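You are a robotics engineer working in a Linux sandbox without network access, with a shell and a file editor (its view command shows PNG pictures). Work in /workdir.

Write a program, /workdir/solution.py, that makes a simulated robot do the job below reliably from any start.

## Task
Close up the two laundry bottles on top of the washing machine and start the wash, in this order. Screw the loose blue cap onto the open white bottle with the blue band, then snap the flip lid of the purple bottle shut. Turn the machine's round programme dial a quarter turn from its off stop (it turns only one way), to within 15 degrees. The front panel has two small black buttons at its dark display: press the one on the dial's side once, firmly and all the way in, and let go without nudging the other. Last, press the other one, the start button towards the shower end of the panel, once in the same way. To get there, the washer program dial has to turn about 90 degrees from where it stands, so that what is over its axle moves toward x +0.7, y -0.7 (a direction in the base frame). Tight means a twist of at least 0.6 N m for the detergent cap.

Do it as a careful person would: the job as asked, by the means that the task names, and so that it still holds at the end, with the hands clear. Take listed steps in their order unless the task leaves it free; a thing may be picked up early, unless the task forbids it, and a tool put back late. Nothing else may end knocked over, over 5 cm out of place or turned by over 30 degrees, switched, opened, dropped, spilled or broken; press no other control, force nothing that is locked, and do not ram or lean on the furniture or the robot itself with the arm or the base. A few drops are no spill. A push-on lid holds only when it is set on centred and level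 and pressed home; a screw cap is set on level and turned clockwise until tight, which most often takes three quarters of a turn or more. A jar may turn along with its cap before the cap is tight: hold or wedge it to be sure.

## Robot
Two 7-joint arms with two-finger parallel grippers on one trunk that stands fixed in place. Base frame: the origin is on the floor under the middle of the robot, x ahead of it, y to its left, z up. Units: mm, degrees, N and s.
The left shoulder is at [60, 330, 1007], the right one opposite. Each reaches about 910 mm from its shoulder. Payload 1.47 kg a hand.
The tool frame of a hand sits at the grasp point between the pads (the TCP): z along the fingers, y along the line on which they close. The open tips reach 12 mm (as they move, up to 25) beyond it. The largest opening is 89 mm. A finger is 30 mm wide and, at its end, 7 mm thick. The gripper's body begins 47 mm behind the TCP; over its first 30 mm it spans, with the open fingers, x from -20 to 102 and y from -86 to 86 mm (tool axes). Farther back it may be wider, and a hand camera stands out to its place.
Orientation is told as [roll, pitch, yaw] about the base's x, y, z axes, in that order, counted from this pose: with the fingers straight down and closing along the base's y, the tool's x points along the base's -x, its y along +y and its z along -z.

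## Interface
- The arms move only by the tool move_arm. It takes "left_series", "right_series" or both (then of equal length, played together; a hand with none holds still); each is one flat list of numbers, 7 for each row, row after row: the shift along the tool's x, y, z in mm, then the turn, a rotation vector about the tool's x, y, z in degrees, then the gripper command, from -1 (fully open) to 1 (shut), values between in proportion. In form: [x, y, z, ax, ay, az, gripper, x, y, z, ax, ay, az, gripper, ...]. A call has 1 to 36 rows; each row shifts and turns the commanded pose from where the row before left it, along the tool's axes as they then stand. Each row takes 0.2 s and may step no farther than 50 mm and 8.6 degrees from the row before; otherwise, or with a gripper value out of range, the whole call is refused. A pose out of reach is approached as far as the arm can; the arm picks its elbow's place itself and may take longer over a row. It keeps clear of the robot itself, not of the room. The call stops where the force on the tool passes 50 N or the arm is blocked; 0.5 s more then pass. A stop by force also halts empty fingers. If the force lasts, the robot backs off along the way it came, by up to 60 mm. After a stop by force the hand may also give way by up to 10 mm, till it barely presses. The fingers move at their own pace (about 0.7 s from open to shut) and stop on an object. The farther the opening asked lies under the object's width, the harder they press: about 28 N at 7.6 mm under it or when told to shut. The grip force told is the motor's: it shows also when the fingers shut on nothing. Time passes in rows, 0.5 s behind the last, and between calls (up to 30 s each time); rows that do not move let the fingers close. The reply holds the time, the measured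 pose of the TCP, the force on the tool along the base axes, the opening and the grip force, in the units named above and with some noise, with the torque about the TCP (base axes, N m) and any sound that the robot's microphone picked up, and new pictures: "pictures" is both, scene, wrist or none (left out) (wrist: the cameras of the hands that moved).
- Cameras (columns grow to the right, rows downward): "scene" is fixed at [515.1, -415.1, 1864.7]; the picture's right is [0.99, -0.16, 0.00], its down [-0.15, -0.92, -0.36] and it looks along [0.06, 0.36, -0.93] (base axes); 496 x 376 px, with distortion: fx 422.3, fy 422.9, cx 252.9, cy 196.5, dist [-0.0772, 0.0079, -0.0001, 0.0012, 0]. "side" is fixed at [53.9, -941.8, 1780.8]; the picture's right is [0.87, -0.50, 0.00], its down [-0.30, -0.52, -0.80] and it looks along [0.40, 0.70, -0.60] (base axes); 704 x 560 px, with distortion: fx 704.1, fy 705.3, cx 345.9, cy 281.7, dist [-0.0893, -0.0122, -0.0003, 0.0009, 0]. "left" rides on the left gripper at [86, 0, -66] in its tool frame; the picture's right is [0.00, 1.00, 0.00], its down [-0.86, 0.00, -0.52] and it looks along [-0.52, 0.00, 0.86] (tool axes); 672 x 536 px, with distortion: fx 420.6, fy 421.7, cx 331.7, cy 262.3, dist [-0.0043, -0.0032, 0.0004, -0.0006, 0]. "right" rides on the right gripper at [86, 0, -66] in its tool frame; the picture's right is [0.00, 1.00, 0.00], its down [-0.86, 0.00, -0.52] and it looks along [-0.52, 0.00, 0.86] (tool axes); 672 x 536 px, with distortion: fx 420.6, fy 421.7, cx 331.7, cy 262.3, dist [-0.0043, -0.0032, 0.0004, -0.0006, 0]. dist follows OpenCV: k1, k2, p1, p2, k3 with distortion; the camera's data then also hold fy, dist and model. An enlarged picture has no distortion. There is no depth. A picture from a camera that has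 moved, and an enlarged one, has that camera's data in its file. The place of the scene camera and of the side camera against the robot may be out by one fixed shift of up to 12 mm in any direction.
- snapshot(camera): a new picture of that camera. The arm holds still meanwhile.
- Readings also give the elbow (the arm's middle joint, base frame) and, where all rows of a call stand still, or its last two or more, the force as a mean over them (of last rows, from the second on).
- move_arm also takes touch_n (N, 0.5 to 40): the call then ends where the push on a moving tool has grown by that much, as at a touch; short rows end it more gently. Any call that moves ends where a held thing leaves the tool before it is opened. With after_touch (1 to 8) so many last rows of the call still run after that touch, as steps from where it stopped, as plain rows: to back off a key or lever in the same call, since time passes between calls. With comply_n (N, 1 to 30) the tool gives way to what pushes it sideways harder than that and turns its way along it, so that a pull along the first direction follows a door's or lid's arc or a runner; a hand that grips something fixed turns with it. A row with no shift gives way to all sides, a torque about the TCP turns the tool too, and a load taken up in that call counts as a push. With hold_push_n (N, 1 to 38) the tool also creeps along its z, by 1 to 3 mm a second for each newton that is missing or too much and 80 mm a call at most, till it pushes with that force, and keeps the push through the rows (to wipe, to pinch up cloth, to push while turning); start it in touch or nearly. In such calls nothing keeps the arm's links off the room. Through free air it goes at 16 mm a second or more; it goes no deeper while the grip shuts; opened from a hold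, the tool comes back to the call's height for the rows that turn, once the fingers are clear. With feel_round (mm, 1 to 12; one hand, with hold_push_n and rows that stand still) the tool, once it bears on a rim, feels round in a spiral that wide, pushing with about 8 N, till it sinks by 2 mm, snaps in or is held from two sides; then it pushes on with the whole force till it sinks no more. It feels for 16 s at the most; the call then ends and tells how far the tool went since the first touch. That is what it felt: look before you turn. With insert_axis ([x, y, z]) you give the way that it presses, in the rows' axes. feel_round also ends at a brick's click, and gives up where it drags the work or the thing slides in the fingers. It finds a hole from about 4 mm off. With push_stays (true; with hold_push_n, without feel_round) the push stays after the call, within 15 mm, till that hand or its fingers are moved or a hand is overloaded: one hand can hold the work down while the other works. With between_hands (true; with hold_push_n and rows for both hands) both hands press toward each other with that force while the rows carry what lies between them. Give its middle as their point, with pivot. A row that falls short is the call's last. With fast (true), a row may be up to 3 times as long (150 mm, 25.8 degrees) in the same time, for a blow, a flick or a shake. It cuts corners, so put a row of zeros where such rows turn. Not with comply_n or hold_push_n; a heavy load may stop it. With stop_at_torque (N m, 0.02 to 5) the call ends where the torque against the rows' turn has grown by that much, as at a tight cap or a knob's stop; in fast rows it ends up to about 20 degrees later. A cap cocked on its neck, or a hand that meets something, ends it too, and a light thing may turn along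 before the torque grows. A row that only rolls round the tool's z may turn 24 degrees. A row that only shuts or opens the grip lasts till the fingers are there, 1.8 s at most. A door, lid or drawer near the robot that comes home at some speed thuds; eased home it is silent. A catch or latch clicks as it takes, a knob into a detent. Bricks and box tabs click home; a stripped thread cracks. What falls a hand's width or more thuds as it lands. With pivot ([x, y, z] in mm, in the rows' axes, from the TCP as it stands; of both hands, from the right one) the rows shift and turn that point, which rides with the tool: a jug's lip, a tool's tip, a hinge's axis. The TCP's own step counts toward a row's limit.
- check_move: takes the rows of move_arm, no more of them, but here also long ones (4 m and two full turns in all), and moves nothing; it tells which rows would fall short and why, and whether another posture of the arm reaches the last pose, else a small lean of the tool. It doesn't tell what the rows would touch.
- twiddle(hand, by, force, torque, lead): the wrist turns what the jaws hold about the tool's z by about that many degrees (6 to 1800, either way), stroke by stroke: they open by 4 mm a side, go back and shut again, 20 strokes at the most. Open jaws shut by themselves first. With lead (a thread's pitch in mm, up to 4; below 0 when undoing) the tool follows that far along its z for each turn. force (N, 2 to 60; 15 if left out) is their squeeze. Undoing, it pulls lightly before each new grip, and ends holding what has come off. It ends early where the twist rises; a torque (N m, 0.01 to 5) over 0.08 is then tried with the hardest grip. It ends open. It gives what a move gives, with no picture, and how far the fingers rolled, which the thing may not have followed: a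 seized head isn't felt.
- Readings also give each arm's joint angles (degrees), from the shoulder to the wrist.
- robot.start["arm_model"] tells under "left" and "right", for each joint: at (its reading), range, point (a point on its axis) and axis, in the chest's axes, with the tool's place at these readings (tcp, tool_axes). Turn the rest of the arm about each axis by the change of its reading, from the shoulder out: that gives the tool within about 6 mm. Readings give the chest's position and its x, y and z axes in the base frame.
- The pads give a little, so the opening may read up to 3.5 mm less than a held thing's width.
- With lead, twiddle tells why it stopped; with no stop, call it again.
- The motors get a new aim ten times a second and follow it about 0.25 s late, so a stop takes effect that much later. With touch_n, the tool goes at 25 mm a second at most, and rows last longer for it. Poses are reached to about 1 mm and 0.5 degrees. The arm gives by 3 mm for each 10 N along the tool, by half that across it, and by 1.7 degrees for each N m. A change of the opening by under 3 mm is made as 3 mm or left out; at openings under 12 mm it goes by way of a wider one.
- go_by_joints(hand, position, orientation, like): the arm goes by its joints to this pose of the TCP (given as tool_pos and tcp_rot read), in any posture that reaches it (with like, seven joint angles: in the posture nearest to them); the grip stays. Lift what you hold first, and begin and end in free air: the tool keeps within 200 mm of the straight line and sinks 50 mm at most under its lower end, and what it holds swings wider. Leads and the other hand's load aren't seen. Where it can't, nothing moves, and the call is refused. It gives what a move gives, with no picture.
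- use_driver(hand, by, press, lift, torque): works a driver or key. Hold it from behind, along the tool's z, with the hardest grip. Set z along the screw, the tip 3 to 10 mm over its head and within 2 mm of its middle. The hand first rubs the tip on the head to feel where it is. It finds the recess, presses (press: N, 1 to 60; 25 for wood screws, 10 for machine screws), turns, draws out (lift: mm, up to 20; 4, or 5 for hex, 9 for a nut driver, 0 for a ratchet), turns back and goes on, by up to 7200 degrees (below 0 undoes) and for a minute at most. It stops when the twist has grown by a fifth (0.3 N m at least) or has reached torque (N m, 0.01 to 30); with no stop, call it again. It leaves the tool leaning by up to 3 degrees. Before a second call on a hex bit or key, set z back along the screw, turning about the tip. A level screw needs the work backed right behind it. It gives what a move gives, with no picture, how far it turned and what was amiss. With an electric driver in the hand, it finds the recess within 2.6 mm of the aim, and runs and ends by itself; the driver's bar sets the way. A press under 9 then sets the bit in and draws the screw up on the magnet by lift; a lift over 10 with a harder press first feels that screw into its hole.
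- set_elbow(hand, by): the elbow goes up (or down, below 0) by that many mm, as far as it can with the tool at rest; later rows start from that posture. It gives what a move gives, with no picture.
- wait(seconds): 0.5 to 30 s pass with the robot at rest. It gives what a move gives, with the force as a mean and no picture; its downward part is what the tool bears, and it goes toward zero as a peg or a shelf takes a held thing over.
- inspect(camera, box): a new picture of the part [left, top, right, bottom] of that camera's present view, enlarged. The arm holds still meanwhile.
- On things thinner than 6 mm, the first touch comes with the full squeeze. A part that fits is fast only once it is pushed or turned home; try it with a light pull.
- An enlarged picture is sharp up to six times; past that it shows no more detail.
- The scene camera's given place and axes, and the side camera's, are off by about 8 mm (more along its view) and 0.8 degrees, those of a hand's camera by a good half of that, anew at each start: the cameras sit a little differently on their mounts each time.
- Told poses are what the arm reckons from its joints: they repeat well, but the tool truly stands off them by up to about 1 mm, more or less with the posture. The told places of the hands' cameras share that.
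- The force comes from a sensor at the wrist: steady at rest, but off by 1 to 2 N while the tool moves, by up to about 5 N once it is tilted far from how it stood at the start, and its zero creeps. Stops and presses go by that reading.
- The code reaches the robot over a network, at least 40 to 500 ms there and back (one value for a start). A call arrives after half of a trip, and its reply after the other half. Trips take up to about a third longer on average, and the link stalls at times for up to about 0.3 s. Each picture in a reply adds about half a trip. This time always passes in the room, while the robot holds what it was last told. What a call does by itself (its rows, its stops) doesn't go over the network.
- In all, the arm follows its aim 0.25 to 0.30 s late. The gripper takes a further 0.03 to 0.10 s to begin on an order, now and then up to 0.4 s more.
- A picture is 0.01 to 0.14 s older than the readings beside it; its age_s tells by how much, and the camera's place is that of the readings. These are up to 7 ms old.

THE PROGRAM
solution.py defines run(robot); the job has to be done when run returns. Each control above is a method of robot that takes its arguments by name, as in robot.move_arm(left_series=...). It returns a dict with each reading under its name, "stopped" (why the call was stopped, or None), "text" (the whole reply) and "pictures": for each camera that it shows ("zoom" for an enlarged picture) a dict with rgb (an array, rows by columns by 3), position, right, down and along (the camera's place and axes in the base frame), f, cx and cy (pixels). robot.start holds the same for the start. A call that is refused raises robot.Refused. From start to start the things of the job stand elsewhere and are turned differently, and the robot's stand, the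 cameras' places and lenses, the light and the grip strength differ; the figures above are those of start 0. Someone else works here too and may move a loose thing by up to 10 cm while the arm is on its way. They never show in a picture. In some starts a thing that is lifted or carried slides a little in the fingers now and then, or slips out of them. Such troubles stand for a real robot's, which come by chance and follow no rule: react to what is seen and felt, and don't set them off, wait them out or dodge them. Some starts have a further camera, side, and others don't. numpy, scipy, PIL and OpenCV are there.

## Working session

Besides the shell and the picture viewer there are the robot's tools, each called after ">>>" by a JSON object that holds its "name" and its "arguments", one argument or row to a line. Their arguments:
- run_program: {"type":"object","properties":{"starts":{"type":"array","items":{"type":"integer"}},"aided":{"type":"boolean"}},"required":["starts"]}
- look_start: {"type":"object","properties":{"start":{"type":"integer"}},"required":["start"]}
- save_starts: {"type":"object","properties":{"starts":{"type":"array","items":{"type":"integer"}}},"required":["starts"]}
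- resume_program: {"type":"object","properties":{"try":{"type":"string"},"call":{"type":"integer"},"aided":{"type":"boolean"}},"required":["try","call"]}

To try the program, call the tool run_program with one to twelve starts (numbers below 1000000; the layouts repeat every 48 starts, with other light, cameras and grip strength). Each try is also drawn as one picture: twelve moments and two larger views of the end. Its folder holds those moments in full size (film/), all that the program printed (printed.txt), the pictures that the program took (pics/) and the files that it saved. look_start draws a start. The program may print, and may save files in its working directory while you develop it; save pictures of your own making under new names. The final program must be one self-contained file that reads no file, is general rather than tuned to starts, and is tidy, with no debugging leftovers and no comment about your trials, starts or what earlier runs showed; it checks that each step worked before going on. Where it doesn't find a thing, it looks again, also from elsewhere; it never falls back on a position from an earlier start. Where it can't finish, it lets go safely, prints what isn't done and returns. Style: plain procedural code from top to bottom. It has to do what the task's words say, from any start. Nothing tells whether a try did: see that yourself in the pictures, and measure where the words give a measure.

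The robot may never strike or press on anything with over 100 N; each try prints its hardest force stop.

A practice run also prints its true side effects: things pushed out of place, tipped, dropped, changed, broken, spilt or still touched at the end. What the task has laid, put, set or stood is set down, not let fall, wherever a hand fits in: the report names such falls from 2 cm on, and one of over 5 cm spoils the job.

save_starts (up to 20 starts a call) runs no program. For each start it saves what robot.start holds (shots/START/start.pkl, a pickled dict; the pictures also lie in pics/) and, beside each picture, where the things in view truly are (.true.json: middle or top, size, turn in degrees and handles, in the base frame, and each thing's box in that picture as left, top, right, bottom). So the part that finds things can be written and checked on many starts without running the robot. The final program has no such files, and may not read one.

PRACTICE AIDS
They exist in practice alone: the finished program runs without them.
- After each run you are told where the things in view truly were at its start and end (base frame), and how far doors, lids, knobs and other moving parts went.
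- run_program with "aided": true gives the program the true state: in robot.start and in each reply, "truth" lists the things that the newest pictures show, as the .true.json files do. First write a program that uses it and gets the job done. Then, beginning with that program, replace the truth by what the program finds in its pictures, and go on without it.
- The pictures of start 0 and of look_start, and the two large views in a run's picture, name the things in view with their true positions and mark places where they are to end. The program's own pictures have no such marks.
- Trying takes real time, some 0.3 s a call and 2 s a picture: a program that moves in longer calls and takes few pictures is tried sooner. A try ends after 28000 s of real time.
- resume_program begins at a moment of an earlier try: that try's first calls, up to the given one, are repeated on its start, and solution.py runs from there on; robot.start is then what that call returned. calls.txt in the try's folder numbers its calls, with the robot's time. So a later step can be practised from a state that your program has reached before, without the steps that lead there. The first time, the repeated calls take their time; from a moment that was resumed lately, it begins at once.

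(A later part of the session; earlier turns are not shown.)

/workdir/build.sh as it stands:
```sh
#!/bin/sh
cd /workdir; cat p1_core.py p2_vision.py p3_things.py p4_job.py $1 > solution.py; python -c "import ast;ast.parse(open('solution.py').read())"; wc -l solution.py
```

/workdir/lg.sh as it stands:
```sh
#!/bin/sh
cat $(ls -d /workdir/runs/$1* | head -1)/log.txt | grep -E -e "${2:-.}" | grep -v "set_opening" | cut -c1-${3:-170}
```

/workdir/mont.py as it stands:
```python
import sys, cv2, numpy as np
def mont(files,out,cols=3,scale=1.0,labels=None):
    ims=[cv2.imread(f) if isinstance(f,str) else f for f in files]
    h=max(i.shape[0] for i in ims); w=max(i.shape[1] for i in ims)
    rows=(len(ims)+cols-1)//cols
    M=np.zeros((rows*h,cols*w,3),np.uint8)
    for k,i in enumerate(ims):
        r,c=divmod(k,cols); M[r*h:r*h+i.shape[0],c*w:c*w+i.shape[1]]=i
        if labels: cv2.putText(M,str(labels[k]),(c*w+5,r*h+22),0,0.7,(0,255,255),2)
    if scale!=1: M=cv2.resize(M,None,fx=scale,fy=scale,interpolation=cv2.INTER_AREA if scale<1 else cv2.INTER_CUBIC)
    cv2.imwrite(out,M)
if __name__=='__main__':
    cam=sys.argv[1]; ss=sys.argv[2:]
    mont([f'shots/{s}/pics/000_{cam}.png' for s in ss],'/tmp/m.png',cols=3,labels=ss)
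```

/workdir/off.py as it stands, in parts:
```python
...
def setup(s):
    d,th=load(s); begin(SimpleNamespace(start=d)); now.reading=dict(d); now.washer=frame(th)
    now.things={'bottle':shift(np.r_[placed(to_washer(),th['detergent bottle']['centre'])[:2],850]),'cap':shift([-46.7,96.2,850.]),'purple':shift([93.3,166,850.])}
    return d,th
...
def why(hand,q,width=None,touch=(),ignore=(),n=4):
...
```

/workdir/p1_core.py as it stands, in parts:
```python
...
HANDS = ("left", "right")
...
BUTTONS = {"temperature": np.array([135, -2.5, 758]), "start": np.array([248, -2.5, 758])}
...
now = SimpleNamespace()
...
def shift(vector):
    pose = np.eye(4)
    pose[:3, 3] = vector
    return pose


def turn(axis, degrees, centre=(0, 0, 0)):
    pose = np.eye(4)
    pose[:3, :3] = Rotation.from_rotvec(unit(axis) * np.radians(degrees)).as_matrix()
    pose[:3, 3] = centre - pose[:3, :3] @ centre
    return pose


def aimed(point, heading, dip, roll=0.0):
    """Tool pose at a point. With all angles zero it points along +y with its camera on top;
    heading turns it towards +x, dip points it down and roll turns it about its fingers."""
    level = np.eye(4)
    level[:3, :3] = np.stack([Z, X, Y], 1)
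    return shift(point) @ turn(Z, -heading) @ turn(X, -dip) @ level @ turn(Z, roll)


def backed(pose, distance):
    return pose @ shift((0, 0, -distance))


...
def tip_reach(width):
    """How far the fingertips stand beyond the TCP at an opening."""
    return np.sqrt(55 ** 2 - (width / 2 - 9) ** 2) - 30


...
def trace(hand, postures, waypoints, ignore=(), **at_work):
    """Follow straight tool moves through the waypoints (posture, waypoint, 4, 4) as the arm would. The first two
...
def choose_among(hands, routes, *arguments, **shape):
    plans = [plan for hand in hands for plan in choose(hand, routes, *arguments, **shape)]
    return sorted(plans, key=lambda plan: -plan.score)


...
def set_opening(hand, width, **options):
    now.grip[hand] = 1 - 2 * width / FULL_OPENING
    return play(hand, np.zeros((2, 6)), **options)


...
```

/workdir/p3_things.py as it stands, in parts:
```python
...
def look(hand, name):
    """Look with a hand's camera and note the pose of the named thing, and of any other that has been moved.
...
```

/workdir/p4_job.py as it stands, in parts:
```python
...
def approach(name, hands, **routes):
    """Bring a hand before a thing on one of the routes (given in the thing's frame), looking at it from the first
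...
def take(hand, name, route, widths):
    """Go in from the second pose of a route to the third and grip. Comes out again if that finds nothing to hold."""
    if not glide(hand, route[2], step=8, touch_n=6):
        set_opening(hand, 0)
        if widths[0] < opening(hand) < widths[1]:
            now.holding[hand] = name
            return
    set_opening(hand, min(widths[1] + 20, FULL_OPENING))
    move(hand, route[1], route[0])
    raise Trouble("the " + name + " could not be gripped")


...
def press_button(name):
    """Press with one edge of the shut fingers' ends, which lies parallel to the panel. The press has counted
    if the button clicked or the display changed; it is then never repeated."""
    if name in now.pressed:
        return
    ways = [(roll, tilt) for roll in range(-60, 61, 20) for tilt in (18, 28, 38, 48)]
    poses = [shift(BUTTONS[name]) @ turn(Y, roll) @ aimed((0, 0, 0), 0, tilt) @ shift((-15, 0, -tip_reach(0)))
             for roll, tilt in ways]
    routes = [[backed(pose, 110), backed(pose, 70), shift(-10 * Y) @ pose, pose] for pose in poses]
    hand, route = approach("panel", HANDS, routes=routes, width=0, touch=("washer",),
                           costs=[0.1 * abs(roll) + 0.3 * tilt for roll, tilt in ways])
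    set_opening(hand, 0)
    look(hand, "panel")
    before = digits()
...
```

```bash
cd /workdir && export OMP_NUM_THREADS=1 OPENBLAS_NUM_THREADS=1; cat > t51.py <<'EOF'
exec(open('/workdir/off.py').read())
for s in map(int, sys.argv[1:]):
  for j in (0, 25):
    d, th = setup(s); now.washer = now.washer @ shift((j, j, 0))
    out = []
    for name in BUTTONS:
        ways = [(roll, tilt, 0) for roll in range(-60, 61, 20) for tilt in (18, 28, 38, 48)] + [(roll, tilt, 180) for roll in (-80, -60, -40) for tilt in (38, 48, 55)]
        poses = [shift(BUTTONS[name]) @ turn(Y, roll) @ aimed((0, 0, 0), 0, tilt) @ shift((-15, 0, -tip_reach(0))) @ turn(Z, flip) for roll, tilt, flip in ways]
        for deep, least in ((9, 1),):
            routes = [[backed(pose, 110), backed(pose, 70), shift(-10 * Y) @ pose, shift(deep * Y) @ pose] for pose in poses]
            p = choose_among(HANDS, routes, width=0, touch=("washer",), least=least, costs=[0.1 * abs(roll) + 0.3 * tilt for roll, tilt, _ in ways])
            if p:
                p = p[0]; k = int(np.argmin([np.abs(r[0] - p.route[0]).max() for r in routes])); e = trace(p.hand, p.entry[None], p.route[None], **{**p.shape, 'ignore': ('other arm',)})[0][0]
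                out.append('%s %s g%.0f r%.0f s%.0f %s' % (p.hand[0], ways[k], p.gap, p.reserve, p.score, why(p.hand, e, 0, ('washer',), n=1)[0][1:3]))
            else: out.append('NONE')
    print(s, j, ' | '.join(out), flush=True)
EOF
(python t51.py 21 22 25 31 0 3 8 > /tmp/a.txt 2>&1 &) ; python t51.py 32 33 40 45 13 19 47 > /tmp/b.txt 2>&1; sleep 4; cat /tmp/a.txt /tmp/b.txt | cut -c1-220
```

```text
21 0 l (-40, 38, 180) g21 r70 s17 ('door', 12) | l (-40, 38, 180) g21 r59 s17 ('washer', 16)
21 25 l (-40, 38, 180) g21 r72 s17 ('door', 12) | l (-40, 38, 180) g21 r55 s16 ('washer', 16)
22 0 l (-40, 38, 180) g21 r66 s17 ('door', 12) | l (-40, 38, 180) g21 r40 s16 ('washer', 19)
22 25 l (-40, 38, 180) g21 r64 s17 ('door', 12) | l (-60, 38, 180) g21 r42 s13 ('washer', 16)
25 0 l (0, 28, 0) g17 r28 s18 ('door', 8) | l (-40, 28, 0) g20 r25 s18 ('washer', 29)
25 25 l (0, 28, 0) g17 r27 s18 ('door', 8) | l (-40, 38, 180) g21 r28 s16 ('washer', 19)
31 0 l (0, 28, 0) g17 r29 s19 ('door', 8) | l (-40, 28, 0) g20 r26 s19 ('washer', 29)
31 25 l (0, 28, 0) g17 r28 s19 ('door', 8) | l (-40, 28, 0) g20 r25 s18 ('washer', 29)
0 0 r (0, 28, 0) g16 r35 s17 ('door', 8) | r (-20, 18, 0) g25 r20 s21 ('washer', 16)
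0 25 r (0, 28, 0) g16 r39 s17 ('door', 8) | r (-20, 18, 0) g25 r25 s23 ('washer', 16)
3 0 r (0, 28, 0) g16 r28 s17 ('door', 8) | r (-20, 18, 0) g25 r21 s21 ('washer', 16)
3 25 r (0, 28, 0) g16 r30 s17 ('door', 8) | r (-20, 18, 0) g25 r19 s20 ('washer', 16)
8 0 r (0, 28, 0) g16 r38 s17 ('door', 8) | r (-20, 18, 0) g25 r21 s21 ('washer', 16)
8 25 r (0, 28, 0) g16 r42 s17 ('door', 8) | r (-20, 18, 0) g25 r26 s23 ('washer', 16)
32 0 l (-40, 38, 180) g21 r71 s17 ('door', 12) | l (-40, 38, 180) g21 r55 s17 ('washer', 16)
32 25 l (-40, 38, 180) g21 r71 s17 ('door', 12) | l (-40, 38, 180) g21 r53 s16 ('washer', 16)
33 0 l (-40, 38, 180) g21 r72 s17 ('door', 12) | l (-40, 38, 180) g21 r56 s17 ('washer', 16)
33 25 l (-40, 38, 180) g21 r70 s17 ('door', 12) | l (-40, 38, 180) g21 r52 s16 ('washer', 16)
40 0 l (-40, 38, 180) g21 r66 s17 ('door', 12) | l (-40, 38, 180) g21 r40 s16 ('washer', 19)
40 25 l (-40, 38, 180) g21 r64 s17 ('door', 12) | l (-60, 38, 180) g21 r42 s13 ('washer', 16)
45 0 l (-40, 38, 180) g21 r64 s17 ('door', 12) | l (-40, 38, 180) g21 r38 s16 ('washer', 19)
45 25 l (-40, 38, 180) g21 r47 s15 ('door', 12) | l (-60, 38, 180) g21 r42 s13 ('washer', 16)
13 0 r (0, 28, 0) g16 r25 s17 ('door', 8) | r (-20, 18, 0) g25 r20 s21 ('washer', 16)
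13 25 r (0, 28, 0) g16 r28 s17 ('door', 8) | r (-20, 18, 0) g25 r25 s24 ('washer', 16)
19 0 r (0, 28, 0) g16 r36 s17 ('door', 8) | r (-20, 18, 0) g25 r19 s19 ('washer', 16)
19 25 r (0, 28, 0) g16 r38 s17 ('door', 8) | r (-20, 18, 0) g25 r21 s20 ('washer', 16)
47 0 r (0, 28, 0) g17 r39 s17 ('door', 8) | r (-20, 18, 0) g25 r22 s22 ('washer', 16)
47 25 r (0, 28, 0) g16 r36 s17 ('door', 8) | r (-20, 18, 0) g25 r25 s24 ('washer', 16)
```

```bash
cd /workdir && python - <<'EOF'
s = open('p4_job.py').read()
old = s[s.index("    ways = [(roll, tilt) for roll in range(-60, 61, 20)"):s.index("    set_opening(hand, 0)\n    look(hand, \"panel\")")]
new = """    ways = [(roll, tilt, flip) for roll in range(-60, 61, 20) for tilt in (18, 28, 38, 48) for flip in (0, 180)]
    poses = [shift(BUTTONS[name]) @ turn(Y, roll) @ turn(X, -tilt) @ aimed((-15 * Z - tip_reach(0) * Y), 0, 0, flip)
             for roll, tilt, flip in ways]
    routes = [[backed(pose, 110), backed(pose, 70), shift(-10 * Y) @ pose, shift(6 * Y) @ pose] for pose in poses]
    hand, route = approach("panel", HANDS, routes=routes, width=0, touch=("washer",),
                           costs=[0.1 * abs(roll) + 0.3 * tilt + 0.01 * flip for roll, tilt, flip in ways])
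"""
s = s.replace(old, new.replace("aimed((-15 * Z - tip_reach(0) * Y), 0, 0, flip)", "aimed(-15 * Z - tip_reach(0) * Y, 0, 0, flip)"))
open('p4_job.py', 'w').write(s)
EOF
cat > t52.py <<'EOF'
exec(open('/workdir/off.py').read())
for roll, tilt, flip in ((-40, 38, 180), (20, 28, 0)):
    a = shift(BUTTONS['start']) @ turn(Y, roll) @ aimed((0, 0, 0), 0, tilt) @ shift((-15, 0, -tip_reach(0))) @ turn(Z, flip)
    b = shift(BUTTONS['start']) @ turn(Y, roll) @ turn(X, -tilt) @ aimed(-15 * Z - tip_reach(0) * Y, 0, 0, flip)
    print(np.abs(a - b).max())
EOF
python t52.py; ./build.sh dbg.py; python -c "
for k,l in zip(range(320,332),(22,40,45,32,33,27,28,30,34,36)): print(48*k+l, end=', ')"
```

```text
0.0
0.0
1587 solution.py
15382, 15448, 15501, 15536, 15585, 15627, 15676, 15726, 15778, 15828, 
```

>>> {"name": "run_program", "arguments": {
  "starts": [14457,14754,15382,15448,15501,15536,15585,15627,15676,15726,15778,15828]
}}

```text
start 14457: the program ran to its end; ended at 292 s after 157 calls; force stops 0; side effects: none; picture: runs/030_start14457/film.png
truly, at the start (base frame, mm): detergent bottle middle [604.0, 243.0, 945.0], turned 54.0 degrees; wool wash flip lid middle [808.0, -27.0, 1098.0], turned to 120.0 degrees (shut 0.0, open 150.0); washer program dial middle [589.0, -113.0, 783.0], turned to 0.0 degrees (shut 0.0, open 310.0); washer temperature button middle [696.0, -198.0, 758.0], slid to -0.0 (shut 0.0, open 3.0); washer start button middle [776.0, -278.0, 758.0], slid to -0.0 (shut 0.0, open 3.0)
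truly, at the end (base frame, mm): detergent bottle middle [606.0, 242.0, 945.0], turned 53.0 degrees; wool wash flip lid middle [785.0, -50.0, 1087.0], turned to -0.0 degrees (shut 0.0, open 150.0); washer program dial middle [589.0, -113.0, 783.0], turned to 89.8 degrees (shut 0.0, open 310.0); washer temperature button middle [696.0, -198.0, 758.0], slid to -0.0 (shut 0.0, open 3.0); washer start button middle [776.0, -278.0, 758.0], slid to -0.0 (shut 0.0, open 3.0); wool wash middle [785.0, -49.0, 967.0], turned -45.0 degrees; toilet roll middle [925.0, 188.0, 1172.0], turned -25.0 degrees; detergent cap middle [606.0, 242.0, 1032.0], turned -85.0 degrees; jar lid middle [936.0, -54.0, 991.0], turned -135.0 degrees; toilet roll middle [821.0, 282.0, 1172.0], turned -72.0 degrees; toilet roll middle [914.0, 199.0, 1027.0], turned 53.0 degrees; toilet roll middle [827.0, 276.0, 1027.0], turned -41.0 degrees; toilet roll middle [992.0, 113.0, 1027.0], turned 147.0 degrees; scent bead jar middle [936.0, -54.0, 917.0], turned -135.0 degrees; toilet roll middle [909.0, 197.0, 929.0], turned 6.0 degrees; washer door middle [598.0, -106.0, 495.0], turned to 0.0 degrees (shut 0.0, open 125.0)
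truly, parts that move: wool wash flip lid turns from 0 (shut) to 150 (open) degrees: 120 at the start, -0 to 120 on the way, -0 at the end; washer program dial turns from 0 (shut) to 310 (open) degrees: 0 at the start, 0 to 89.8 on the way, 89.8 at the end; washer temperature button slides from 0 (shut) to 3 (open) mm: -0 at the start, -0 to 2.9 on the way, -0 at the end; washer start button slides from 0 (shut) to 3 (open) mm: -0 at the start, -0 to 2.8 on the way, -0 at the end; detergent drawer slides from 0 (shut) to 170 (open) mm: 0 at the start, 0 to 0 on the way, 0 at the end; left tall cabinet door turns from 0 (shut) to 105 (open) degrees: 0 at the start, 0 to 0 on the way, 0 at the end; washer door turns from 0 (shut) to 125 (open) degrees: 0 at the start, 0 to 0 on the way, 0 at the end
All done.

start 14754: the program ran to its end; ended at 362 s after 218 calls; force stops 0; side effects: none; picture: runs/030_start14754/film.png
truly, at the start (base frame, mm): detergent bottle middle [795.0, 89.0, 945.0], turned 38.0 degrees; wool wash flip lid middle [843.0, -62.0, 1098.0], turned to 120.0 degrees (shut 0.0, open 150.0); washer program dial middle [625.0, -149.0, 783.0], turned to 0.0 degrees (shut 0.0, open 310.0); washer temperature button middle [731.0, -233.0, 758.0], slid to -0.0 (shut 0.0, open 3.0); washer start button middle [811.0, -313.0, 758.0], slid to -0.0 (shut 0.0, open 3.0); half flush button middle [473.0, 851.0, 1014.0], slid to -0.0 (shut 0.0, open 6.0)
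truly, at the end (base frame, mm): detergent bottle middle [777.0, 94.0, 945.0], turned 44.0 degrees; wool wash flip lid middle [820.0, -85.0, 1087.0], turned to -0.0 degrees (shut 0.0, open 150.0); washer program dial middle [625.0, -149.0, 783.0], turned to 89.7 degrees (shut 0.0, open 310.0); washer temperature button middle [731.0, -233.0, 758.0], slid to -0.0 (shut 0.0, open 3.0); washer start button middle [811.0, -313.0, 758.0], slid to -0.0 (shut 0.0, open 3.0); wool wash middle [820.0, -85.0, 967.0], turned -45.0 degrees; washer door middle [634.0, -141.0, 495.0], turned to 0.0 degrees (shut 0.0, open 125.0); scent bead jar middle [972.0, -89.0, 917.0], turned -135.0 degrees
truly, parts that move: wool wash flip lid turns from 0 (shut) to 150 (open) degrees: 120 at the start, -0 to 120 on the way, -0 at the end; washer program dial turns from 0 (shut) to 310 (open) degrees: 0 at the start, 0 to 89.7 on the way, 89.7 at the end; washer temperature button slides from 0 (shut) to 3 (open) mm: -0 at the start, -0 to 2.8 on the way, -0 at the end; washer start button slides from 0 (shut) to 3 (open) mm: -0 at the start, -0 to 2.9 on the way, -0 at the end; half flush button slides from 0 (shut) to 6 (open) mm: -0 at the start, -0 to -0 on the way, -0 at the end; left tall cabinet door turns from 0 (shut) to 105 (open) degrees: 0 at the start, 0 to 0 on the way, 0 at the end; detergent drawer slides from 0 (shut) to 170 (open) mm: 0 at the start, 0 to 0 on the way, 0 at the end; washer door turns from 0 (shut) to 125 (open) degrees: 0 at the start, 0 to 0 on the way, 0 at the end
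All done.

start 15382: the program ran to its end; ended at 326 s after 190 calls; force stops 0; side effects: none; picture: runs/030_start15382/film.png
truly, at the start (base frame, mm): detergent bottle middle [313.0, 589.0, 945.0], turned -108.0 degrees; wool wash flip lid middle [640.0, 502.0, 1098.0], turned to 120.0 degrees (shut 0.0, open 150.0); washer program dial middle [547.0, 286.0, 783.0], turned to 0.0 degrees (shut 0.0, open 310.0); washer temperature button middle [682.0, 302.0, 758.0], slid to -0.0 (shut 0.0, open 3.0); washer start button middle [795.0, 302.0, 758.0], slid to -0.0 (shut 0.0, open 3.0)
truly, at the end (base frame, mm): detergent bottle middle [302.0, 581.0, 945.0], turned -109.0 degrees; wool wash flip lid middle [640.0, 470.0, 1087.0], turned to -0.0 degrees (shut 0.0, open 150.0); washer program dial middle [547.0, 286.0, 783.0], turned to 89.9 degrees (shut 0.0, open 310.0); washer temperature button middle [682.0, 302.0, 758.0], slid to -0.0 (shut 0.0, open 3.0); washer start button middle [795.0, 302.0, 758.0], slid to -0.0 (shut 0.0, open 3.0); wool wash middle [640.0, 470.0, 967.0], turned 0.0 degrees; washer door middle [548.0, 298.0, 495.0], turned to 0.0 degrees (shut 0.0, open 125.0); scent bead jar middle [750.0, 574.0, 917.0], turned -90.0 degrees; jar lid middle [750.0, 574.0, 991.0], turned -90.0 degrees
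truly, parts that move: wool wash flip lid turns from 0 (shut) to 150 (open) degrees: 120 at the start, -0 to 120 on the way, -0 at the end; washer program dial turns from 0 (shut) to 310 (open) degrees: 0 at the start, 0 to 89.9 on the way, 89.9 at the end; washer temperature button slides from 0 (shut) to 3 (open) mm: -0 at the start, -0 to 3 on the way, -0 at the end; washer start button slides from 0 (shut) to 3 (open) mm: -0 at the start, -0 to 2.9 on the way, -0 at the end; detergent drawer slides from 0 (shut) to 170 (open) mm: 0 at the start, 0 to 0 on the way, 0 at the end; washer door turns from 0 (shut) to 125 (open) degrees: 0 at the start, 0 to 0 on the way, 0 at the end
All done.

start 15448: the program ran to its end; ended at 292 s after 163 calls; force stops 0; side effects: none; picture: runs/030_start15448/film.png
truly, at the start (base frame, mm): detergent bottle middle [440.0, 539.0, 945.0], turned -70.0 degrees; wool wash flip lid middle [640.0, 502.0, 1098.0], turned to 120.0 degrees (shut 0.0, open 150.0); washer program dial middle [547.0, 286.0, 783.0], turned to 0.0 degrees (shut 0.0, open 310.0); washer temperature button middle [682.0, 302.0, 758.0], slid to -0.0 (shut 0.0, open 3.0); washer start button middle [795.0, 302.0, 758.0], slid to -0.0 (shut 0.0, open 3.0); toilet roll middle [431.0, 730.0, 1172.0], turned -27.0 degrees; toilet roll middle [440.0, 730.0, 1027.0], turned 4.0 degrees; detergent cap middle [500.0, 400.0, 861.0], turned -90.0 degrees
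truly, at the end (base frame, mm): detergent bottle middle [440.0, 541.0, 945.0], turned -73.0 degrees; wool wash flip lid middle [640.0, 469.0, 1087.0], turned to -0.0 degrees (shut 0.0, open 150.0); washer program dial middle [547.0, 286.0, 783.0], turned to 90.2 degrees (shut 0.0, open 310.0); washer temperature button middle [682.0, 302.0, 758.0], slid to -0.0 (shut 0.0, open 3.0); washer start button middle [795.0, 302.0, 758.0], slid to -0.0 (shut 0.0, open 3.0); wool wash middle [640.0, 470.0, 967.0], turned 0.0 degrees; washer door middle [548.0, 298.0, 495.0], turned to 0.0 degrees (shut 0.0, open 125.0); scent bead jar middle [750.0, 574.0, 917.0], turned -90.0 degrees; jar lid middle [750.0, 574.0, 991.0], turned -90.0 degrees
truly, parts that move: wool wash flip lid turns from 0 (shut) to 150 (open) degrees: 120 at the start, -0 to 120 on the way, -0 at the end; washer program dial turns from 0 (shut) to 310 (open) degrees: 0 at the start, 0 to 90.2 on the way, 90.2 at the end; washer temperature button slides from 0 (shut) to 3 (open) mm: -0 at the start, -0 to 2.9 on the way, -0 at the end; washer start button slides from 0 (shut) to 3 (open) mm: -0 at the start, -0 to 2.8 on the way, -0 at the end; detergent drawer slides from 0 (shut) to 170 (open) mm: 0 at the start, 0 to 0 on the way, 0 at the end; washer door turns from 0 (shut) to 125 (open) degrees: 0 at the start, 0 to 0 on the way, 0 at the end
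All done.

start 15501: the program ran to its end; ended at 443 s after 222 calls; force stops 0; side effects: none; picture: runs/030_start15501/film.png
truly, at the start (base frame, mm): detergent bottle middle [608.0, 579.0, 945.0], turned -57.0 degrees; wool wash flip lid middle [640.0, 502.0, 1098.0], turned to 120.0 degrees (shut 0.0, open 150.0); washer program dial middle [547.0, 286.0, 783.0], turned to 0.0 degrees (shut 0.0, open 310.0); washer temperature button middle [682.0, 302.0, 758.0], slid to -0.0 (shut 0.0, open 3.0); washer start button middle [795.0, 302.0, 758.0], slid to -0.0 (shut 0.0, open 3.0); toilet roll middle [431.0, 730.0, 1172.0], turned -27.0 degrees; left tall cabinet door middle [392.0, 652.0, 1586.0], turned to 0.0 degrees (shut 0.0, open 105.0); wool wash middle [521.0, 792.0, 1406.0], turned -3.0 degrees; toilet roll middle [440.0, 730.0, 1027.0], turned 4.0 degrees; toilet roll middle [311.0, 733.0, 929.0], turned -90.0 degrees
truly, at the end (base frame, mm): detergent bottle middle [589.0, 578.0, 945.0], turned -59.0 degrees; wool wash flip lid middle [640.0, 469.0, 1087.0], turned to -0.0 degrees (shut 0.0, open 150.0); washer program dial middle [547.0, 286.0, 783.0], turned to 90.6 degrees (shut 0.0, open 310.0); washer temperature button middle [682.0, 302.0, 758.0], slid to -0.0 (shut 0.0, open 3.0); washer start button middle [795.0, 302.0, 758.0], slid to -0.0 (shut 0.0, open 3.0); wool wash middle [640.0, 470.0, 967.0], turned 0.0 degrees; washer door middle [548.0, 298.0, 495.0], turned to 0.0 degrees (shut 0.0, open 125.0); scent bead jar middle [750.0, 574.0, 917.0], turned -90.0 degrees; jar lid middle [750.0, 574.0, 991.0], turned -90.0 degrees
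truly, parts that move: wool wash flip lid turns from 0 (shut) to 150 (open) degrees: 120 at the start, -0 to 120 on the way, -0 at the end; washer program dial turns from 0 (shut) to 310 (open) degrees: 0 at the start, 0 to 90.6 on the way, 90.6 at the end; washer temperature button slides from 0 (shut) to 3 (open) mm: -0 at the start, -0 to 2.9 on the way, -0 at the end; washer start button slides from 0 (shut) to 3 (open) mm: -0 at the start, -0 to 2.9 on the way, -0 at the end; left tall cabinet door turns from 0 (shut) to 105 (open) degrees: 0 at the start, 0 to 0 on the way, 0 at the end; right tall cabinet door turns from 0 (shut) to 86 (open) degrees: 0 at the start, 0 to 0 on the way, 0 at the end; detergent drawer slides from 0 (shut) to 170 (open) mm: 0 at the start, 0 to 0 on the way, 0 at the end; washer door turns from 0 (shut) to 125 (open) degrees: 0 at the start, 0 to 0 on the way, 0 at the end
All done.

start 15536: the program ran to its end; ended at 361 s after 175 calls; force stops 0; side effects: none; picture: runs/030_start15536/film.png
truly, at the start (base frame, mm): detergent bottle middle [281.0, 555.0, 945.0], turned -75.0 degrees; wool wash flip lid middle [590.0, 502.0, 1098.0], turned to 120.0 degrees (shut 0.0, open 150.0); washer program dial middle [497.0, 286.0, 783.0], turned to 0.0 degrees (shut 0.0, open 310.0); washer temperature button middle [632.0, 302.0, 758.0], slid to -0.0 (shut 0.0, open 3.0); washer start button middle [745.0, 302.0, 758.0], slid to -0.0 (shut 0.0, open 3.0)
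truly, at the end (base frame, mm): detergent bottle middle [279.0, 553.0, 945.0], turned -81.0 degrees; wool wash flip lid middle [590.0, 469.0, 1087.0], turned to -0.0 degrees (shut 0.0, open 150.0); washer program dial middle [497.0, 286.0, 783.0], turned to 90.1 degrees (shut 0.0, open 310.0); washer temperature button middle [632.0, 302.0, 758.0], slid to -0.0 (shut 0.0, open 3.0); washer start button middle [745.0, 302.0, 758.0], slid to -0.0 (shut 0.0, open 3.0); wool wash middle [590.0, 470.0, 967.0], turned 0.0 degrees; washer door middle [498.0, 298.0, 495.0], turned to 0.0 degrees (shut 0.0, open 125.0); scent bead jar middle [700.0, 574.0, 917.0], turned -90.0 degrees; jar lid middle [700.0, 574.0, 991.0], turned -90.0 degrees
truly, parts that move: wool wash flip lid turns from 0 (shut) to 150 (open) degrees: 120 at the start, -0 to 120 on the way, -0 at the end; washer program dial turns from 0 (shut) to 310 (open) degrees: 0 at the start, 0 to 90.1 on the way, 90.1 at the end; washer temperature button slides from 0 (shut) to 3 (open) mm: -0 at the start, -0 to 2.8 on the way, -0 at the end; washer start button slides from 0 (shut) to 3 (open) mm: -0 at the start, -0 to 2.8 on the way, -0 at the end; detergent drawer slides from 0 (shut) to 170 (open) mm: 0 at the start, 0 to 0 on the way, 0 at the end; washer door turns from 0 (shut) to 125 (open) degrees: 0 at the start, 0 to 0 on the way, 0 at the end; left tall cabinet door turns from 0 (shut) to 105 (open) degrees: 0 at the start, 0 to 0 on the way, 0 at the end
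All done.

start 15585: the program ran to its end; ended at 297 s after 140 calls; force stops 0; side effects: none; picture: runs/030_start15585/film.png
truly, at the start (base frame, mm): detergent bottle middle [304.0, 468.0, 945.0], turned -32.0 degrees; wool wash flip lid middle [590.0, 502.0, 1098.0], turned to 120.0 degrees (shut 0.0, open 150.0); washer program dial middle [497.0, 286.0, 783.0], turned to 0.0 degrees (shut 0.0, open 310.0); washer temperature button middle [632.0, 302.0, 758.0], slid to -0.0 (shut 0.0, open 3.0); washer start button middle [745.0, 302.0, 758.0], slid to -0.0 (shut 0.0, open 3.0)
truly, at the end (base frame, mm): detergent bottle middle [307.0, 467.0, 945.0], turned -40.0 degrees; wool wash flip lid middle [590.0, 469.0, 1087.0], turned to -0.0 degrees (shut 0.0, open 150.0); washer program dial middle [497.0, 286.0, 783.0], turned to 90.8 degrees (shut 0.0, open 310.0); washer temperature button middle [632.0, 302.0, 758.0], slid to -0.0 (shut 0.0, open 3.0); washer start button middle [745.0, 302.0, 758.0], slid to -0.0 (shut 0.0, open 3.0); wool wash middle [590.0, 470.0, 966.0], turned 0.0 degrees; washer door middle [498.0, 298.0, 495.0], turned to 0.0 degrees (shut 0.0, open 125.0); scent bead jar middle [700.0, 574.0, 917.0], turned -90.0 degrees; jar lid middle [700.0, 574.0, 991.0], turned -90.0 degrees
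truly, parts that move: wool wash flip lid turns from 0 (shut) to 150 (open) degrees: 120 at the start, -0 to 120 on the way, -0 at the end; washer program dial turns from 0 (shut) to 310 (open) degrees: 0 at the start, 0 to 90.8 on the way, 90.8 at the end; washer temperature button slides from 0 (shut) to 3 (open) mm: -0 at the start, -0 to 2.9 on the way, -0 at the end; washer start button slides from 0 (shut) to 3 (open) mm: -0 at the start, -0 to 2.9 on the way, -0 at the end; detergent drawer slides from 0 (shut) to 170 (open) mm: 0 at the start, 0 to 0 on the way, 0 at the end; washer door turns from 0 (shut) to 125 (open) degrees: 0 at the start, 0 to 0 on the way, 0 at the end
All done.

start 15627: the program ran to its end; ended at 341 s after 166 calls; force stops 0; side effects: none; picture: runs/030_start15627/film.png
truly, at the start (base frame, mm): detergent bottle middle [567.0, 204.0, 945.0], turned 116.0 degrees; wool wash flip lid middle [737.0, -97.0, 1098.0], turned to 120.0 degrees (shut 0.0, open 150.0); washer program dial middle [519.0, -184.0, 783.0], turned to 0.0 degrees (shut 0.0, open 310.0); washer temperature button middle [625.0, -269.0, 758.0], slid to -0.0 (shut 0.0, open 3.0); washer start button middle [705.0, -348.0, 758.0], slid to -0.0 (shut 0.0, open 3.0); toilet roll middle [750.0, 212.0, 1172.0], turned -72.0 degrees; toilet roll middle [757.0, 205.0, 1027.0], turned -41.0 degrees; detergent cap middle [566.0, -71.0, 861.0], turned -135.0 degrees; toilet roll middle [854.0, 117.0, 1172.0], turned -25.0 degrees; wool wash middle [714.0, -120.0, 966.0], turned -45.0 degrees; left tall cabinet door middle [667.0, 184.0, 1586.0], turned to 0.0 degrees (shut 0.0, open 105.0); toilet roll middle [844.0, 128.0, 1027.0], turned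 53.0 degrees; toilet roll middle [667.0, 299.0, 929.0], turned -135.0 degrees
truly, at the end (base frame, mm): detergent bottle middle [550.0, 182.0, 945.0], turned 106.0 degrees; wool wash flip lid middle [714.0, -120.0, 1087.0], turned to -0.0 degrees (shut 0.0, open 150.0); washer program dial middle [519.0, -184.0, 783.0], turned to 89.5 degrees (shut 0.0, open 310.0); washer temperature button middle [625.0, -269.0, 758.0], slid to -0.0 (shut 0.0, open 3.0); washer start button middle [705.0, -348.0, 758.0], slid to -0.0 (shut 0.0, open 3.0); detergent cap middle [550.0, 182.0, 1032.0], turned -126.0 degrees; toilet roll middle [757.0, 205.0, 1027.0], turned -41.0 degrees; toilet roll middle [750.0, 212.0, 1172.0], turned -72.0 degrees; toilet roll middle [667.0, 299.0, 929.0], turned -135.0 degrees; toilet roll middle [760.0, 211.0, 929.0], turned -88.0 degrees; detergent drawer middle [444.0, 40.0, 764.0], slid to 0.0 (shut 0.0, open 170.0); toilet roll middle [844.0, 128.0, 1027.0], turned 53.0 degrees; wool wash middle [714.0, -120.0, 967.0], turned -45.0 degrees; toilet roll middle [854.0, 117.0, 1172.0], turned -25.0 degrees; toilet roll middle [839.0, 126.0, 929.0], turned 6.0 degrees; washer door middle [527.0, -177.0, 495.0], turned to 0.0 degrees (shut 0.0, open 125.0)
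truly, parts that move: wool wash flip lid turns from 0 (shut) to 150 (open) degrees: 120 at the start, -0 to 120 on the way, -0 at the end; washer program dial turns from 0 (shut) to 310 (open) degrees: 0 at the start, 0 to 89.5 on the way, 89.5 at the end; washer temperature button slides from 0 (shut) to 3 (open) mm: -0 at the start, -0 to 2.9 on the way, -0 at the end; washer start button slides from 0 (shut) to 3 (open) mm: -0 at the start, -0 to 2.9 on the way, -0 at the end; left tall cabinet door turns from 0 (shut) to 105 (open) degrees: 0 at the start, 0 to 0 on the way, 0 at the end; detergent drawer slides from 0 (shut) to 170 (open) mm: 0 at the start, 0 to 0 on the way, 0 at the end; washer door turns from 0 (shut) to 125 (open) degrees: 0 at the start, 0 to 0 on the way, 0 at the end
All done.

start 15676: the program ran to its end; ended at 309 s after 163 calls; force stops 0; side effects: none; picture: runs/030_start15676/film.png
truly, at the start (base frame, mm): detergent bottle middle [743.0, 132.0, 945.0], turned 107.0 degrees; wool wash flip lid middle [808.0, -27.0, 1098.0], turned to 120.0 degrees (shut 0.0, open 150.0); washer program dial middle [589.0, -113.0, 783.0], turned to 0.0 degrees (shut 0.0, open 310.0); washer temperature button middle [696.0, -198.0, 758.0], slid to -0.0 (shut 0.0, open 3.0); washer start button middle [776.0, -278.0, 758.0], slid to -0.0 (shut 0.0, open 3.0)
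truly, at the end (base frame, mm): detergent bottle middle [745.0, 131.0, 945.0], turned 105.0 degrees; wool wash flip lid middle [785.0, -50.0, 1087.0], turned to -0.0 degrees (shut 0.0, open 150.0); washer program dial middle [589.0, -113.0, 783.0], turned to 90.4 degrees (shut 0.0, open 310.0); washer temperature button middle [696.0, -198.0, 758.0], slid to -0.0 (shut 0.0, open 3.0); washer start button middle [776.0, -278.0, 758.0], slid to -0.0 (shut 0.0, open 3.0); wool wash middle [785.0, -49.0, 967.0], turned -45.0 degrees; washer door middle [598.0, -106.0, 495.0], turned to 0.0 degrees (shut 0.0, open 125.0); scent bead jar middle [936.0, -54.0, 917.0], turned -135.0 degrees
truly, parts that move: wool wash flip lid turns from 0 (shut) to 150 (open) degrees: 120 at the start, -0 to 120 on the way, -0 at the end; washer program dial turns from 0 (shut) to 310 (open) degrees: 0 at the start, 0 to 90.4 on the way, 90.4 at the end; washer temperature button slides from 0 (shut) to 3 (open) mm: -0 at the start, -0 to 2.9 on the way, -0 at the end; washer start button slides from 0 (shut) to 3 (open) mm: -0 at the start, -0 to 2.8 on the way, -0 at the end; detergent drawer slides from 0 (shut) to 170 (open) mm: 0 at the start, 0 to 0 on the way, 0 at the end; left tall cabinet door turns from 0 (shut) to 105 (open) degrees: 0 at the start, 0 to 0 on the way, 0 at the end; washer door turns from 0 (shut) to 125 (open) degrees: 0 at the start, 0 to 0 on the way, 0 at the end
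All done.

start 15726: the program ran to its end; ended at 304 s after 164 calls; force stops 0; side effects: none; picture: runs/030_start15726/film.png
truly, at the start (base frame, mm): detergent bottle middle [590.0, 220.0, 945.0], turned -14.0 degrees; wool wash flip lid middle [772.0, -62.0, 1098.0], turned to 120.0 degrees (shut 0.0, open 150.0); washer program dial middle [554.0, -149.0, 783.0], turned to 0.0 degrees (shut 0.0, open 310.0); washer temperature button middle [660.0, -233.0, 758.0], slid to -0.0 (shut 0.0, open 3.0); washer start button middle [740.0, -313.0, 758.0], slid to -0.0 (shut 0.0, open 3.0); half flush button middle [402.0, 851.0, 1014.0], slid to -0.0 (shut 0.0, open 6.0); full flush button middle [334.0, 918.0, 1014.0], slid to -0.0 (shut 0.0, open 6.0)
truly, at the end (base frame, mm): detergent bottle middle [588.0, 219.0, 945.0], turned -16.0 degrees; wool wash flip lid middle [749.0, -85.0, 1087.0], turned to -0.0 degrees (shut 0.0, open 150.0); washer program dial middle [554.0, -149.0, 783.0], turned to 89.8 degrees (shut 0.0, open 310.0); washer temperature button middle [660.0, -233.0, 758.0], slid to -0.0 (shut 0.0, open 3.0); washer start button middle [740.0, -313.0, 758.0], slid to -0.0 (shut 0.0, open 3.0); detergent cap middle [588.0, 219.0, 1032.0], turned -126.0 degrees; toilet roll middle [792.0, 241.0, 1027.0], turned -41.0 degrees; toilet roll middle [786.0, 247.0, 1172.0], turned -72.0 degrees; toilet roll middle [703.0, 334.0, 929.0], turned -135.0 degrees; toilet roll middle [795.0, 247.0, 929.0], turned -88.0 degrees; detergent drawer middle [479.0, 75.0, 764.0], slid to 0.0 (shut 0.0, open 170.0); toilet roll middle [879.0, 163.0, 1027.0], turned 53.0 degrees; wool wash middle [750.0, -85.0, 967.0], turned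 -45.0 degrees; toilet roll middle [889.0, 153.0, 1172.0], turned -25.0 degrees; toilet roll middle [874.0, 161.0, 929.0], turned 6.0 degrees; washer door middle [563.0, -141.0, 495.0], turned to 0.0 degrees (shut 0.0, open 125.0)
truly, parts that move: wool wash flip lid turns from 0 (shut) to 150 (open) degrees: 120 at the start, -0 to 120 on the way, -0 at the end; washer program dial turns from 0 (shut) to 310 (open) degrees: 0 at the start, 0 to 89.8 on the way, 89.8 at the end; washer temperature button slides from 0 (shut) to 3 (open) mm: -0 at the start, -0 to 2.9 on the way, -0 at the end; washer start button slides from 0 (shut) to 3 (open) mm: -0 at the start, -0 to 3 on the way, -0 at the end; half flush button slides from 0 (shut) to 6 (open) mm: -0 at the start, -0 to -0 on the way, -0 at the end; full flush button slides from 0 (shut) to 6 (open) mm: -0 at the start, -0 to -0 on the way, -0 at the end; detergent drawer slides from 0 (shut) to 170 (open) mm: 0 at the start, 0 to 0 on the way, 0 at the end; left tall cabinet door turns from 0 (shut) to 105 (open) degrees: 0 at the start, 0 to 0 on the way, 0 at the end
All done.

start 15778: the program ran to its end; ended at 286 s after 154 calls; force stops 0; side effects: none; picture: runs/030_start15778/film.png
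truly, at the start (base frame, mm): detergent bottle middle [474.0, 36.0, 945.0], turned 78.0 degrees; wool wash flip lid middle [808.0, -97.0, 1098.0], turned to 120.0 degrees (shut 0.0, open 150.0); washer program dial middle [589.0, -184.0, 783.0], turned to 0.0 degrees (shut 0.0, open 310.0); washer temperature button middle [696.0, -269.0, 758.0], slid to -0.0 (shut 0.0, open 3.0); washer start button middle [776.0, -348.0, 758.0], slid to -0.0 (shut 0.0, open 3.0); toilet roll middle [821.0, 212.0, 1172.0], turned -72.0 degrees; detergent cap middle [636.0, -71.0, 861.0], turned -135.0 degrees; wool wash middle [785.0, -120.0, 966.0], turned -45.0 degrees
truly, at the end (base frame, mm): detergent bottle middle [475.0, 35.0, 945.0], turned 76.0 degrees; wool wash flip lid middle [785.0, -120.0, 1087.0], turned to -0.0 degrees (shut 0.0, open 150.0); washer program dial middle [589.0, -184.0, 783.0], turned to 89.8 degrees (shut 0.0, open 310.0); washer temperature button middle [696.0, -269.0, 758.0], slid to -0.0 (shut 0.0, open 3.0); washer start button middle [776.0, -348.0, 758.0], slid to -0.0 (shut 0.0, open 3.0); wool wash middle [785.0, -120.0, 967.0], turned -45.0 degrees; detergent cap middle [475.0, 35.0, 1032.0], turned -147.0 degrees; toilet roll middle [925.0, 117.0, 1172.0], turned -25.0 degrees; jar lid middle [936.0, -124.0, 991.0], turned -135.0 degrees; toilet roll middle [821.0, 212.0, 1172.0], turned -72.0 degrees; toilet roll middle [914.0, 128.0, 1027.0], turned 53.0 degrees; toilet roll middle [827.0, 205.0, 1027.0], turned -41.0 degrees; toilet roll middle [992.0, 42.0, 1027.0], turned 147.0 degrees; scent bead jar middle [936.0, -124.0, 917.0], turned -135.0 degrees; toilet roll middle [909.0, 126.0, 929.0], turned 6.0 degrees; washer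 door middle [598.0, -177.0, 495.0], turned to 0.0 degrees (shut 0.0, open 125.0)
truly, parts that move: wool wash flip lid turns from 0 (shut) to 150 (open) degrees: 120 at the start, -0 to 120 on the way, -0 at the end; washer program dial turns from 0 (shut) to 310 (open) degrees: 0 at the start, 0 to 89.8 on the way, 89.8 at the end; washer temperature button slides from 0 (shut) to 3 (open) mm: -0 at the start, -0 to 2.9 on the way, -0 at the end; washer start button slides from 0 (shut) to 3 (open) mm: -0 at the start, -0 to 2.9 on the way, -0 at the end; detergent drawer slides from 0 (shut) to 170 (open) mm: 0 at the start, 0 to 0 on the way, 0 at the end; washer door turns from 0 (shut) to 125 (open) degrees: 0 at the start, 0 to 0 on the way, 0 at the end
All done.

start 15828: the program ran to its end; ended at 359 s after 180 calls; force stops 0; side effects: none; picture: runs/030_start15828/film.png
truly, at the start (base frame, mm): detergent bottle middle [683.0, 126.0, 945.0], turned -44.0 degrees; wool wash flip lid middle [772.0, -62.0, 1098.0], turned to 120.0 degrees (shut 0.0, open 150.0); washer program dial middle [554.0, -149.0, 783.0], turned to 0.0 degrees (shut 0.0, open 310.0); washer temperature button middle [660.0, -233.0, 758.0], slid to -0.0 (shut 0.0, open 3.0); washer start button middle [740.0, -313.0, 758.0], slid to -0.0 (shut 0.0, open 3.0); half flush button middle [402.0, 851.0, 1014.0], slid to -0.0 (shut 0.0, open 6.0); full flush button middle [334.0, 918.0, 1014.0], slid to -0.0 (shut 0.0, open 6.0)
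truly, at the end (base frame, mm): detergent bottle middle [686.0, 130.0, 945.0], turned -47.0 degrees; wool wash flip lid middle [749.0, -85.0, 1087.0], turned to -0.0 degrees (shut 0.0, open 150.0); washer program dial middle [554.0, -149.0, 783.0], turned to 90.3 degrees (shut 0.0, open 310.0); washer temperature button middle [660.0, -233.0, 758.0], slid to -0.0 (shut 0.0, open 3.0); washer start button middle [740.0, -313.0, 758.0], slid to -0.0 (shut 0.0, open 3.0); wool wash middle [750.0, -85.0, 967.0], turned -45.0 degrees; washer door middle [563.0, -141.0, 495.0], turned to 0.0 degrees (shut 0.0, open 125.0); scent bead jar middle [901.0, -89.0, 917.0], turned -135.0 degrees
truly, parts that move: wool wash flip lid turns from 0 (shut) to 150 (open) degrees: 120 at the start, -0 to 120 on the way, -0 at the end; washer program dial turns from 0 (shut) to 310 (open) degrees: 0 at the start, 0 to 90.3 on the way, 90.3 at the end; washer temperature button slides from 0 (shut) to 3 (open) mm: -0 at the start, -0 to 2.9 on the way, -0 at the end; washer start button slides from 0 (shut) to 3 (open) mm: -0 at the start, -0 to 2.8 on the way, -0 at the end; half flush button slides from 0 (shut) to 6 (open) mm: -0 at the start, -0 to -0 on the way, -0 at the end; full flush button slides from 0 (shut) to 6 (open) mm: -0 at the start, -0 to -0 on the way, -0 at the end; detergent drawer slides from 0 (shut) to 170 (open) mm: 0 at the start, 0 to 0 on the way, 0 at the end; left tall cabinet door turns from 0 (shut) to 105 (open) degrees: 0 at the start, 0 to 0 on the way, 0 at the end
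All done.
```

```bash
cd /workdir; for d in runs/030_*; do echo "== ${d##*_} slips $(grep -c SLIP $d/log.txt) troubles $(grep -c ^Trouble $d/log.txt) rim $(grep -c 'rim contact' $d/log.txt) | $(grep stop_at_torque $d/log.txt | sed -E 's/.*Tz([-0-9.]+).*(w[0-9.]+)(.*)/\1\3/' | cut -c1-22 | tr '\n' ';') | clicks $(grep press_button $d/log.txt | grep -c click) $(grep 'digits change' $d/log.txt | awk '{printf "%s ", $3}')"; done; ./lg.sh 030_start15382 "press_button|go |see.*panel|digits" 150 | tail -24
```

```text
== start14457 slips 0 troubles 0 rim 0 | 0.05  ;0.05  ;0.06  ;-0.02  STOP stopped in; | clicks 2 0.33 0.03 0.18 
== start14754 slips 0 troubles 0 rim 0 | 0.04  ;0.05  ;0.03  ;0.02  STOP stopped in ; | clicks 2 0.33 0.09 0.25 
== start15382 slips 0 troubles 0 rim 0 | 0.04  ;0.06  ;0.06  ;0.70  ;-0.03  STOP stopped in; | clicks 2 0.34 0.03 0.07 
== start15448 slips 0 troubles 0 rim 0 | 0.03  ;0.05  ;0.04  ;0.01  STOP stopped in ; | clicks 2 0.38 0.13 0.07 
== start15501 slips 0 troubles 0 rim 0 | 0.06  ;0.05  ;0.07  ;0.03  STOP stopped in ; | clicks 2 0.33 0.03 0.05 
== start15536 slips 0 troubles 0 rim 0 | 0.04  ;0.04  ;0.02  ;0.03  STOP stopped in ; | clicks 2 0.33 0.07 0.18 
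== start15585 slips 0 troubles 0 rim 0 | 0.03  ;0.05  ;0.04  ;0.53  ;-0.05  STOP stopped in; | clicks 2 0.33 0.05 0.05 
== start15627 slips 0 troubles 0 rim 0 | 0.03  ;0.03  ;0.01  ;0.46  ;-0.32  STOP stopped in; | clicks 2 0.22 0.05 0.27 
== start15676 slips 0 troubles 0 rim 0 | 0.01  ;0.04  ;0.03  ;0.66  ;-0.18  STOP stopped in; | clicks 2 0.26 0.08 0.36 
== start15726 slips 0 troubles 0 rim 0 | 0.06  ;0.04  ;0.04  ;0.05  STOP stopped in ; | clicks 2 0.34 0.03 0.25 
== start15778 slips 0 troubles 0 rim 0 | 0.03  ;0.04  ;0.02  ;-0.11  STOP stopped in; | clicks 2 0.34 0.05 0.19 
== start15828 slips 0 troubles 0 rim 0 | 0.01  ;0.04  ;0.03  ;0.57  ;-0.27  STOP stopped in; | clicks 2 0.25 0.06 0.29 
   see#167 panel 1.00 [-1.2 -0.4  3.7] yaw-0.4
digits change 0.34 hidden 0.00
#168 t300 attempt/press_button  l p[ 101.6 -129.1  800.2] F[ 0.4 -0.3  0. ] Tz0.02 w0.0  
   go left True head27 dip28 gap26 res40 score23 calls1 cpu0.0
   see#171 panel 1.00 [-1.1 -0.3  4. ] yaw-0.4
#172 t305 press_button/approach  l p[216.9 -87.6 797.4] F[ 0.7 -0.3  0. ] Tz0.05 w89.0  
   see#173 panel 1.00 [-1.2 -0.5  3.9] yaw-0.4
   see#175 panel 0.98 [-0.9 -0.3  3.8] yaw-0.4
digits change 0.03 hidden 0.59
#176 t310 attempt/press_button  l p[244.  -43.4 764.2] F[ 0.4 -0.2  0. ] Tz0.02 w0.0  
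#177 t312 attempt/press_button  l p[244.4 -34.5 764.4] F[ 0.6 -0.3 -0.2] Tz0.04 w0.0  
#178 t313 attempt/press_button  l p[244.4 -32.5 764.3] F[ 1.2 -2.6  0. ] Tz0.02 w0.0  
#179 t314 attempt/press_button  l p[244.3 -30.8 764.4] F[ 0.1 -4.  -0.1] Tz0.07 w0.0 click 
#180 t315 attempt/press_button  l p[244.2 -30.8 764.4] F[ 1.1 -6.7 -0.2] Tz0.02 w0.0  
#181 t316 attempt/press_button  l p[244.1 -30.8 764.5] F[ 0.8 -9.9 -0.1] Tz0.01 w0.0  
#182 t317 attempt/press_button  l p[244.  -30.7 764.6] F[  1.4 -12.2  -0.1] Tz0.00 w0.0  
#183 t318 attempt/press_button  l p[244.  -30.7 764.6] F[ -0.6 -14.2   1. ] Tz0.05 w0.0  
#184 t319 attempt/press_button  l p[244.  -30.7 764.7] F[ -1.3 -17.4   1.1] Tz0.06 w0.0  
#185 t320 attempt/press_button  l p[243.8 -30.7 764.8] F[  0.2 -19.8   0.6] Tz0.02 w0.0  
#186 t321 attempt/press_button  l p[244.5 -43.8 764.2] F[ 0.3 -0.1 -0.2] Tz0.00 w0.0  
#187 t323 attempt/press_button  l p[216.7 -88.5 797. ] F[ 0.6 -0.2 -0.1] Tz0.03 w0.0  
   see#188 panel 0.98 [-1.1 -0.1  3.5] yaw-0.5
digits change 0.07 hidden 0.58
#189 t324 attempt/press_button  l p[ 200.3 -118.9  815.8] F[ 0.6 -0.4 -0.2] Tz0.06 w0.0  
```

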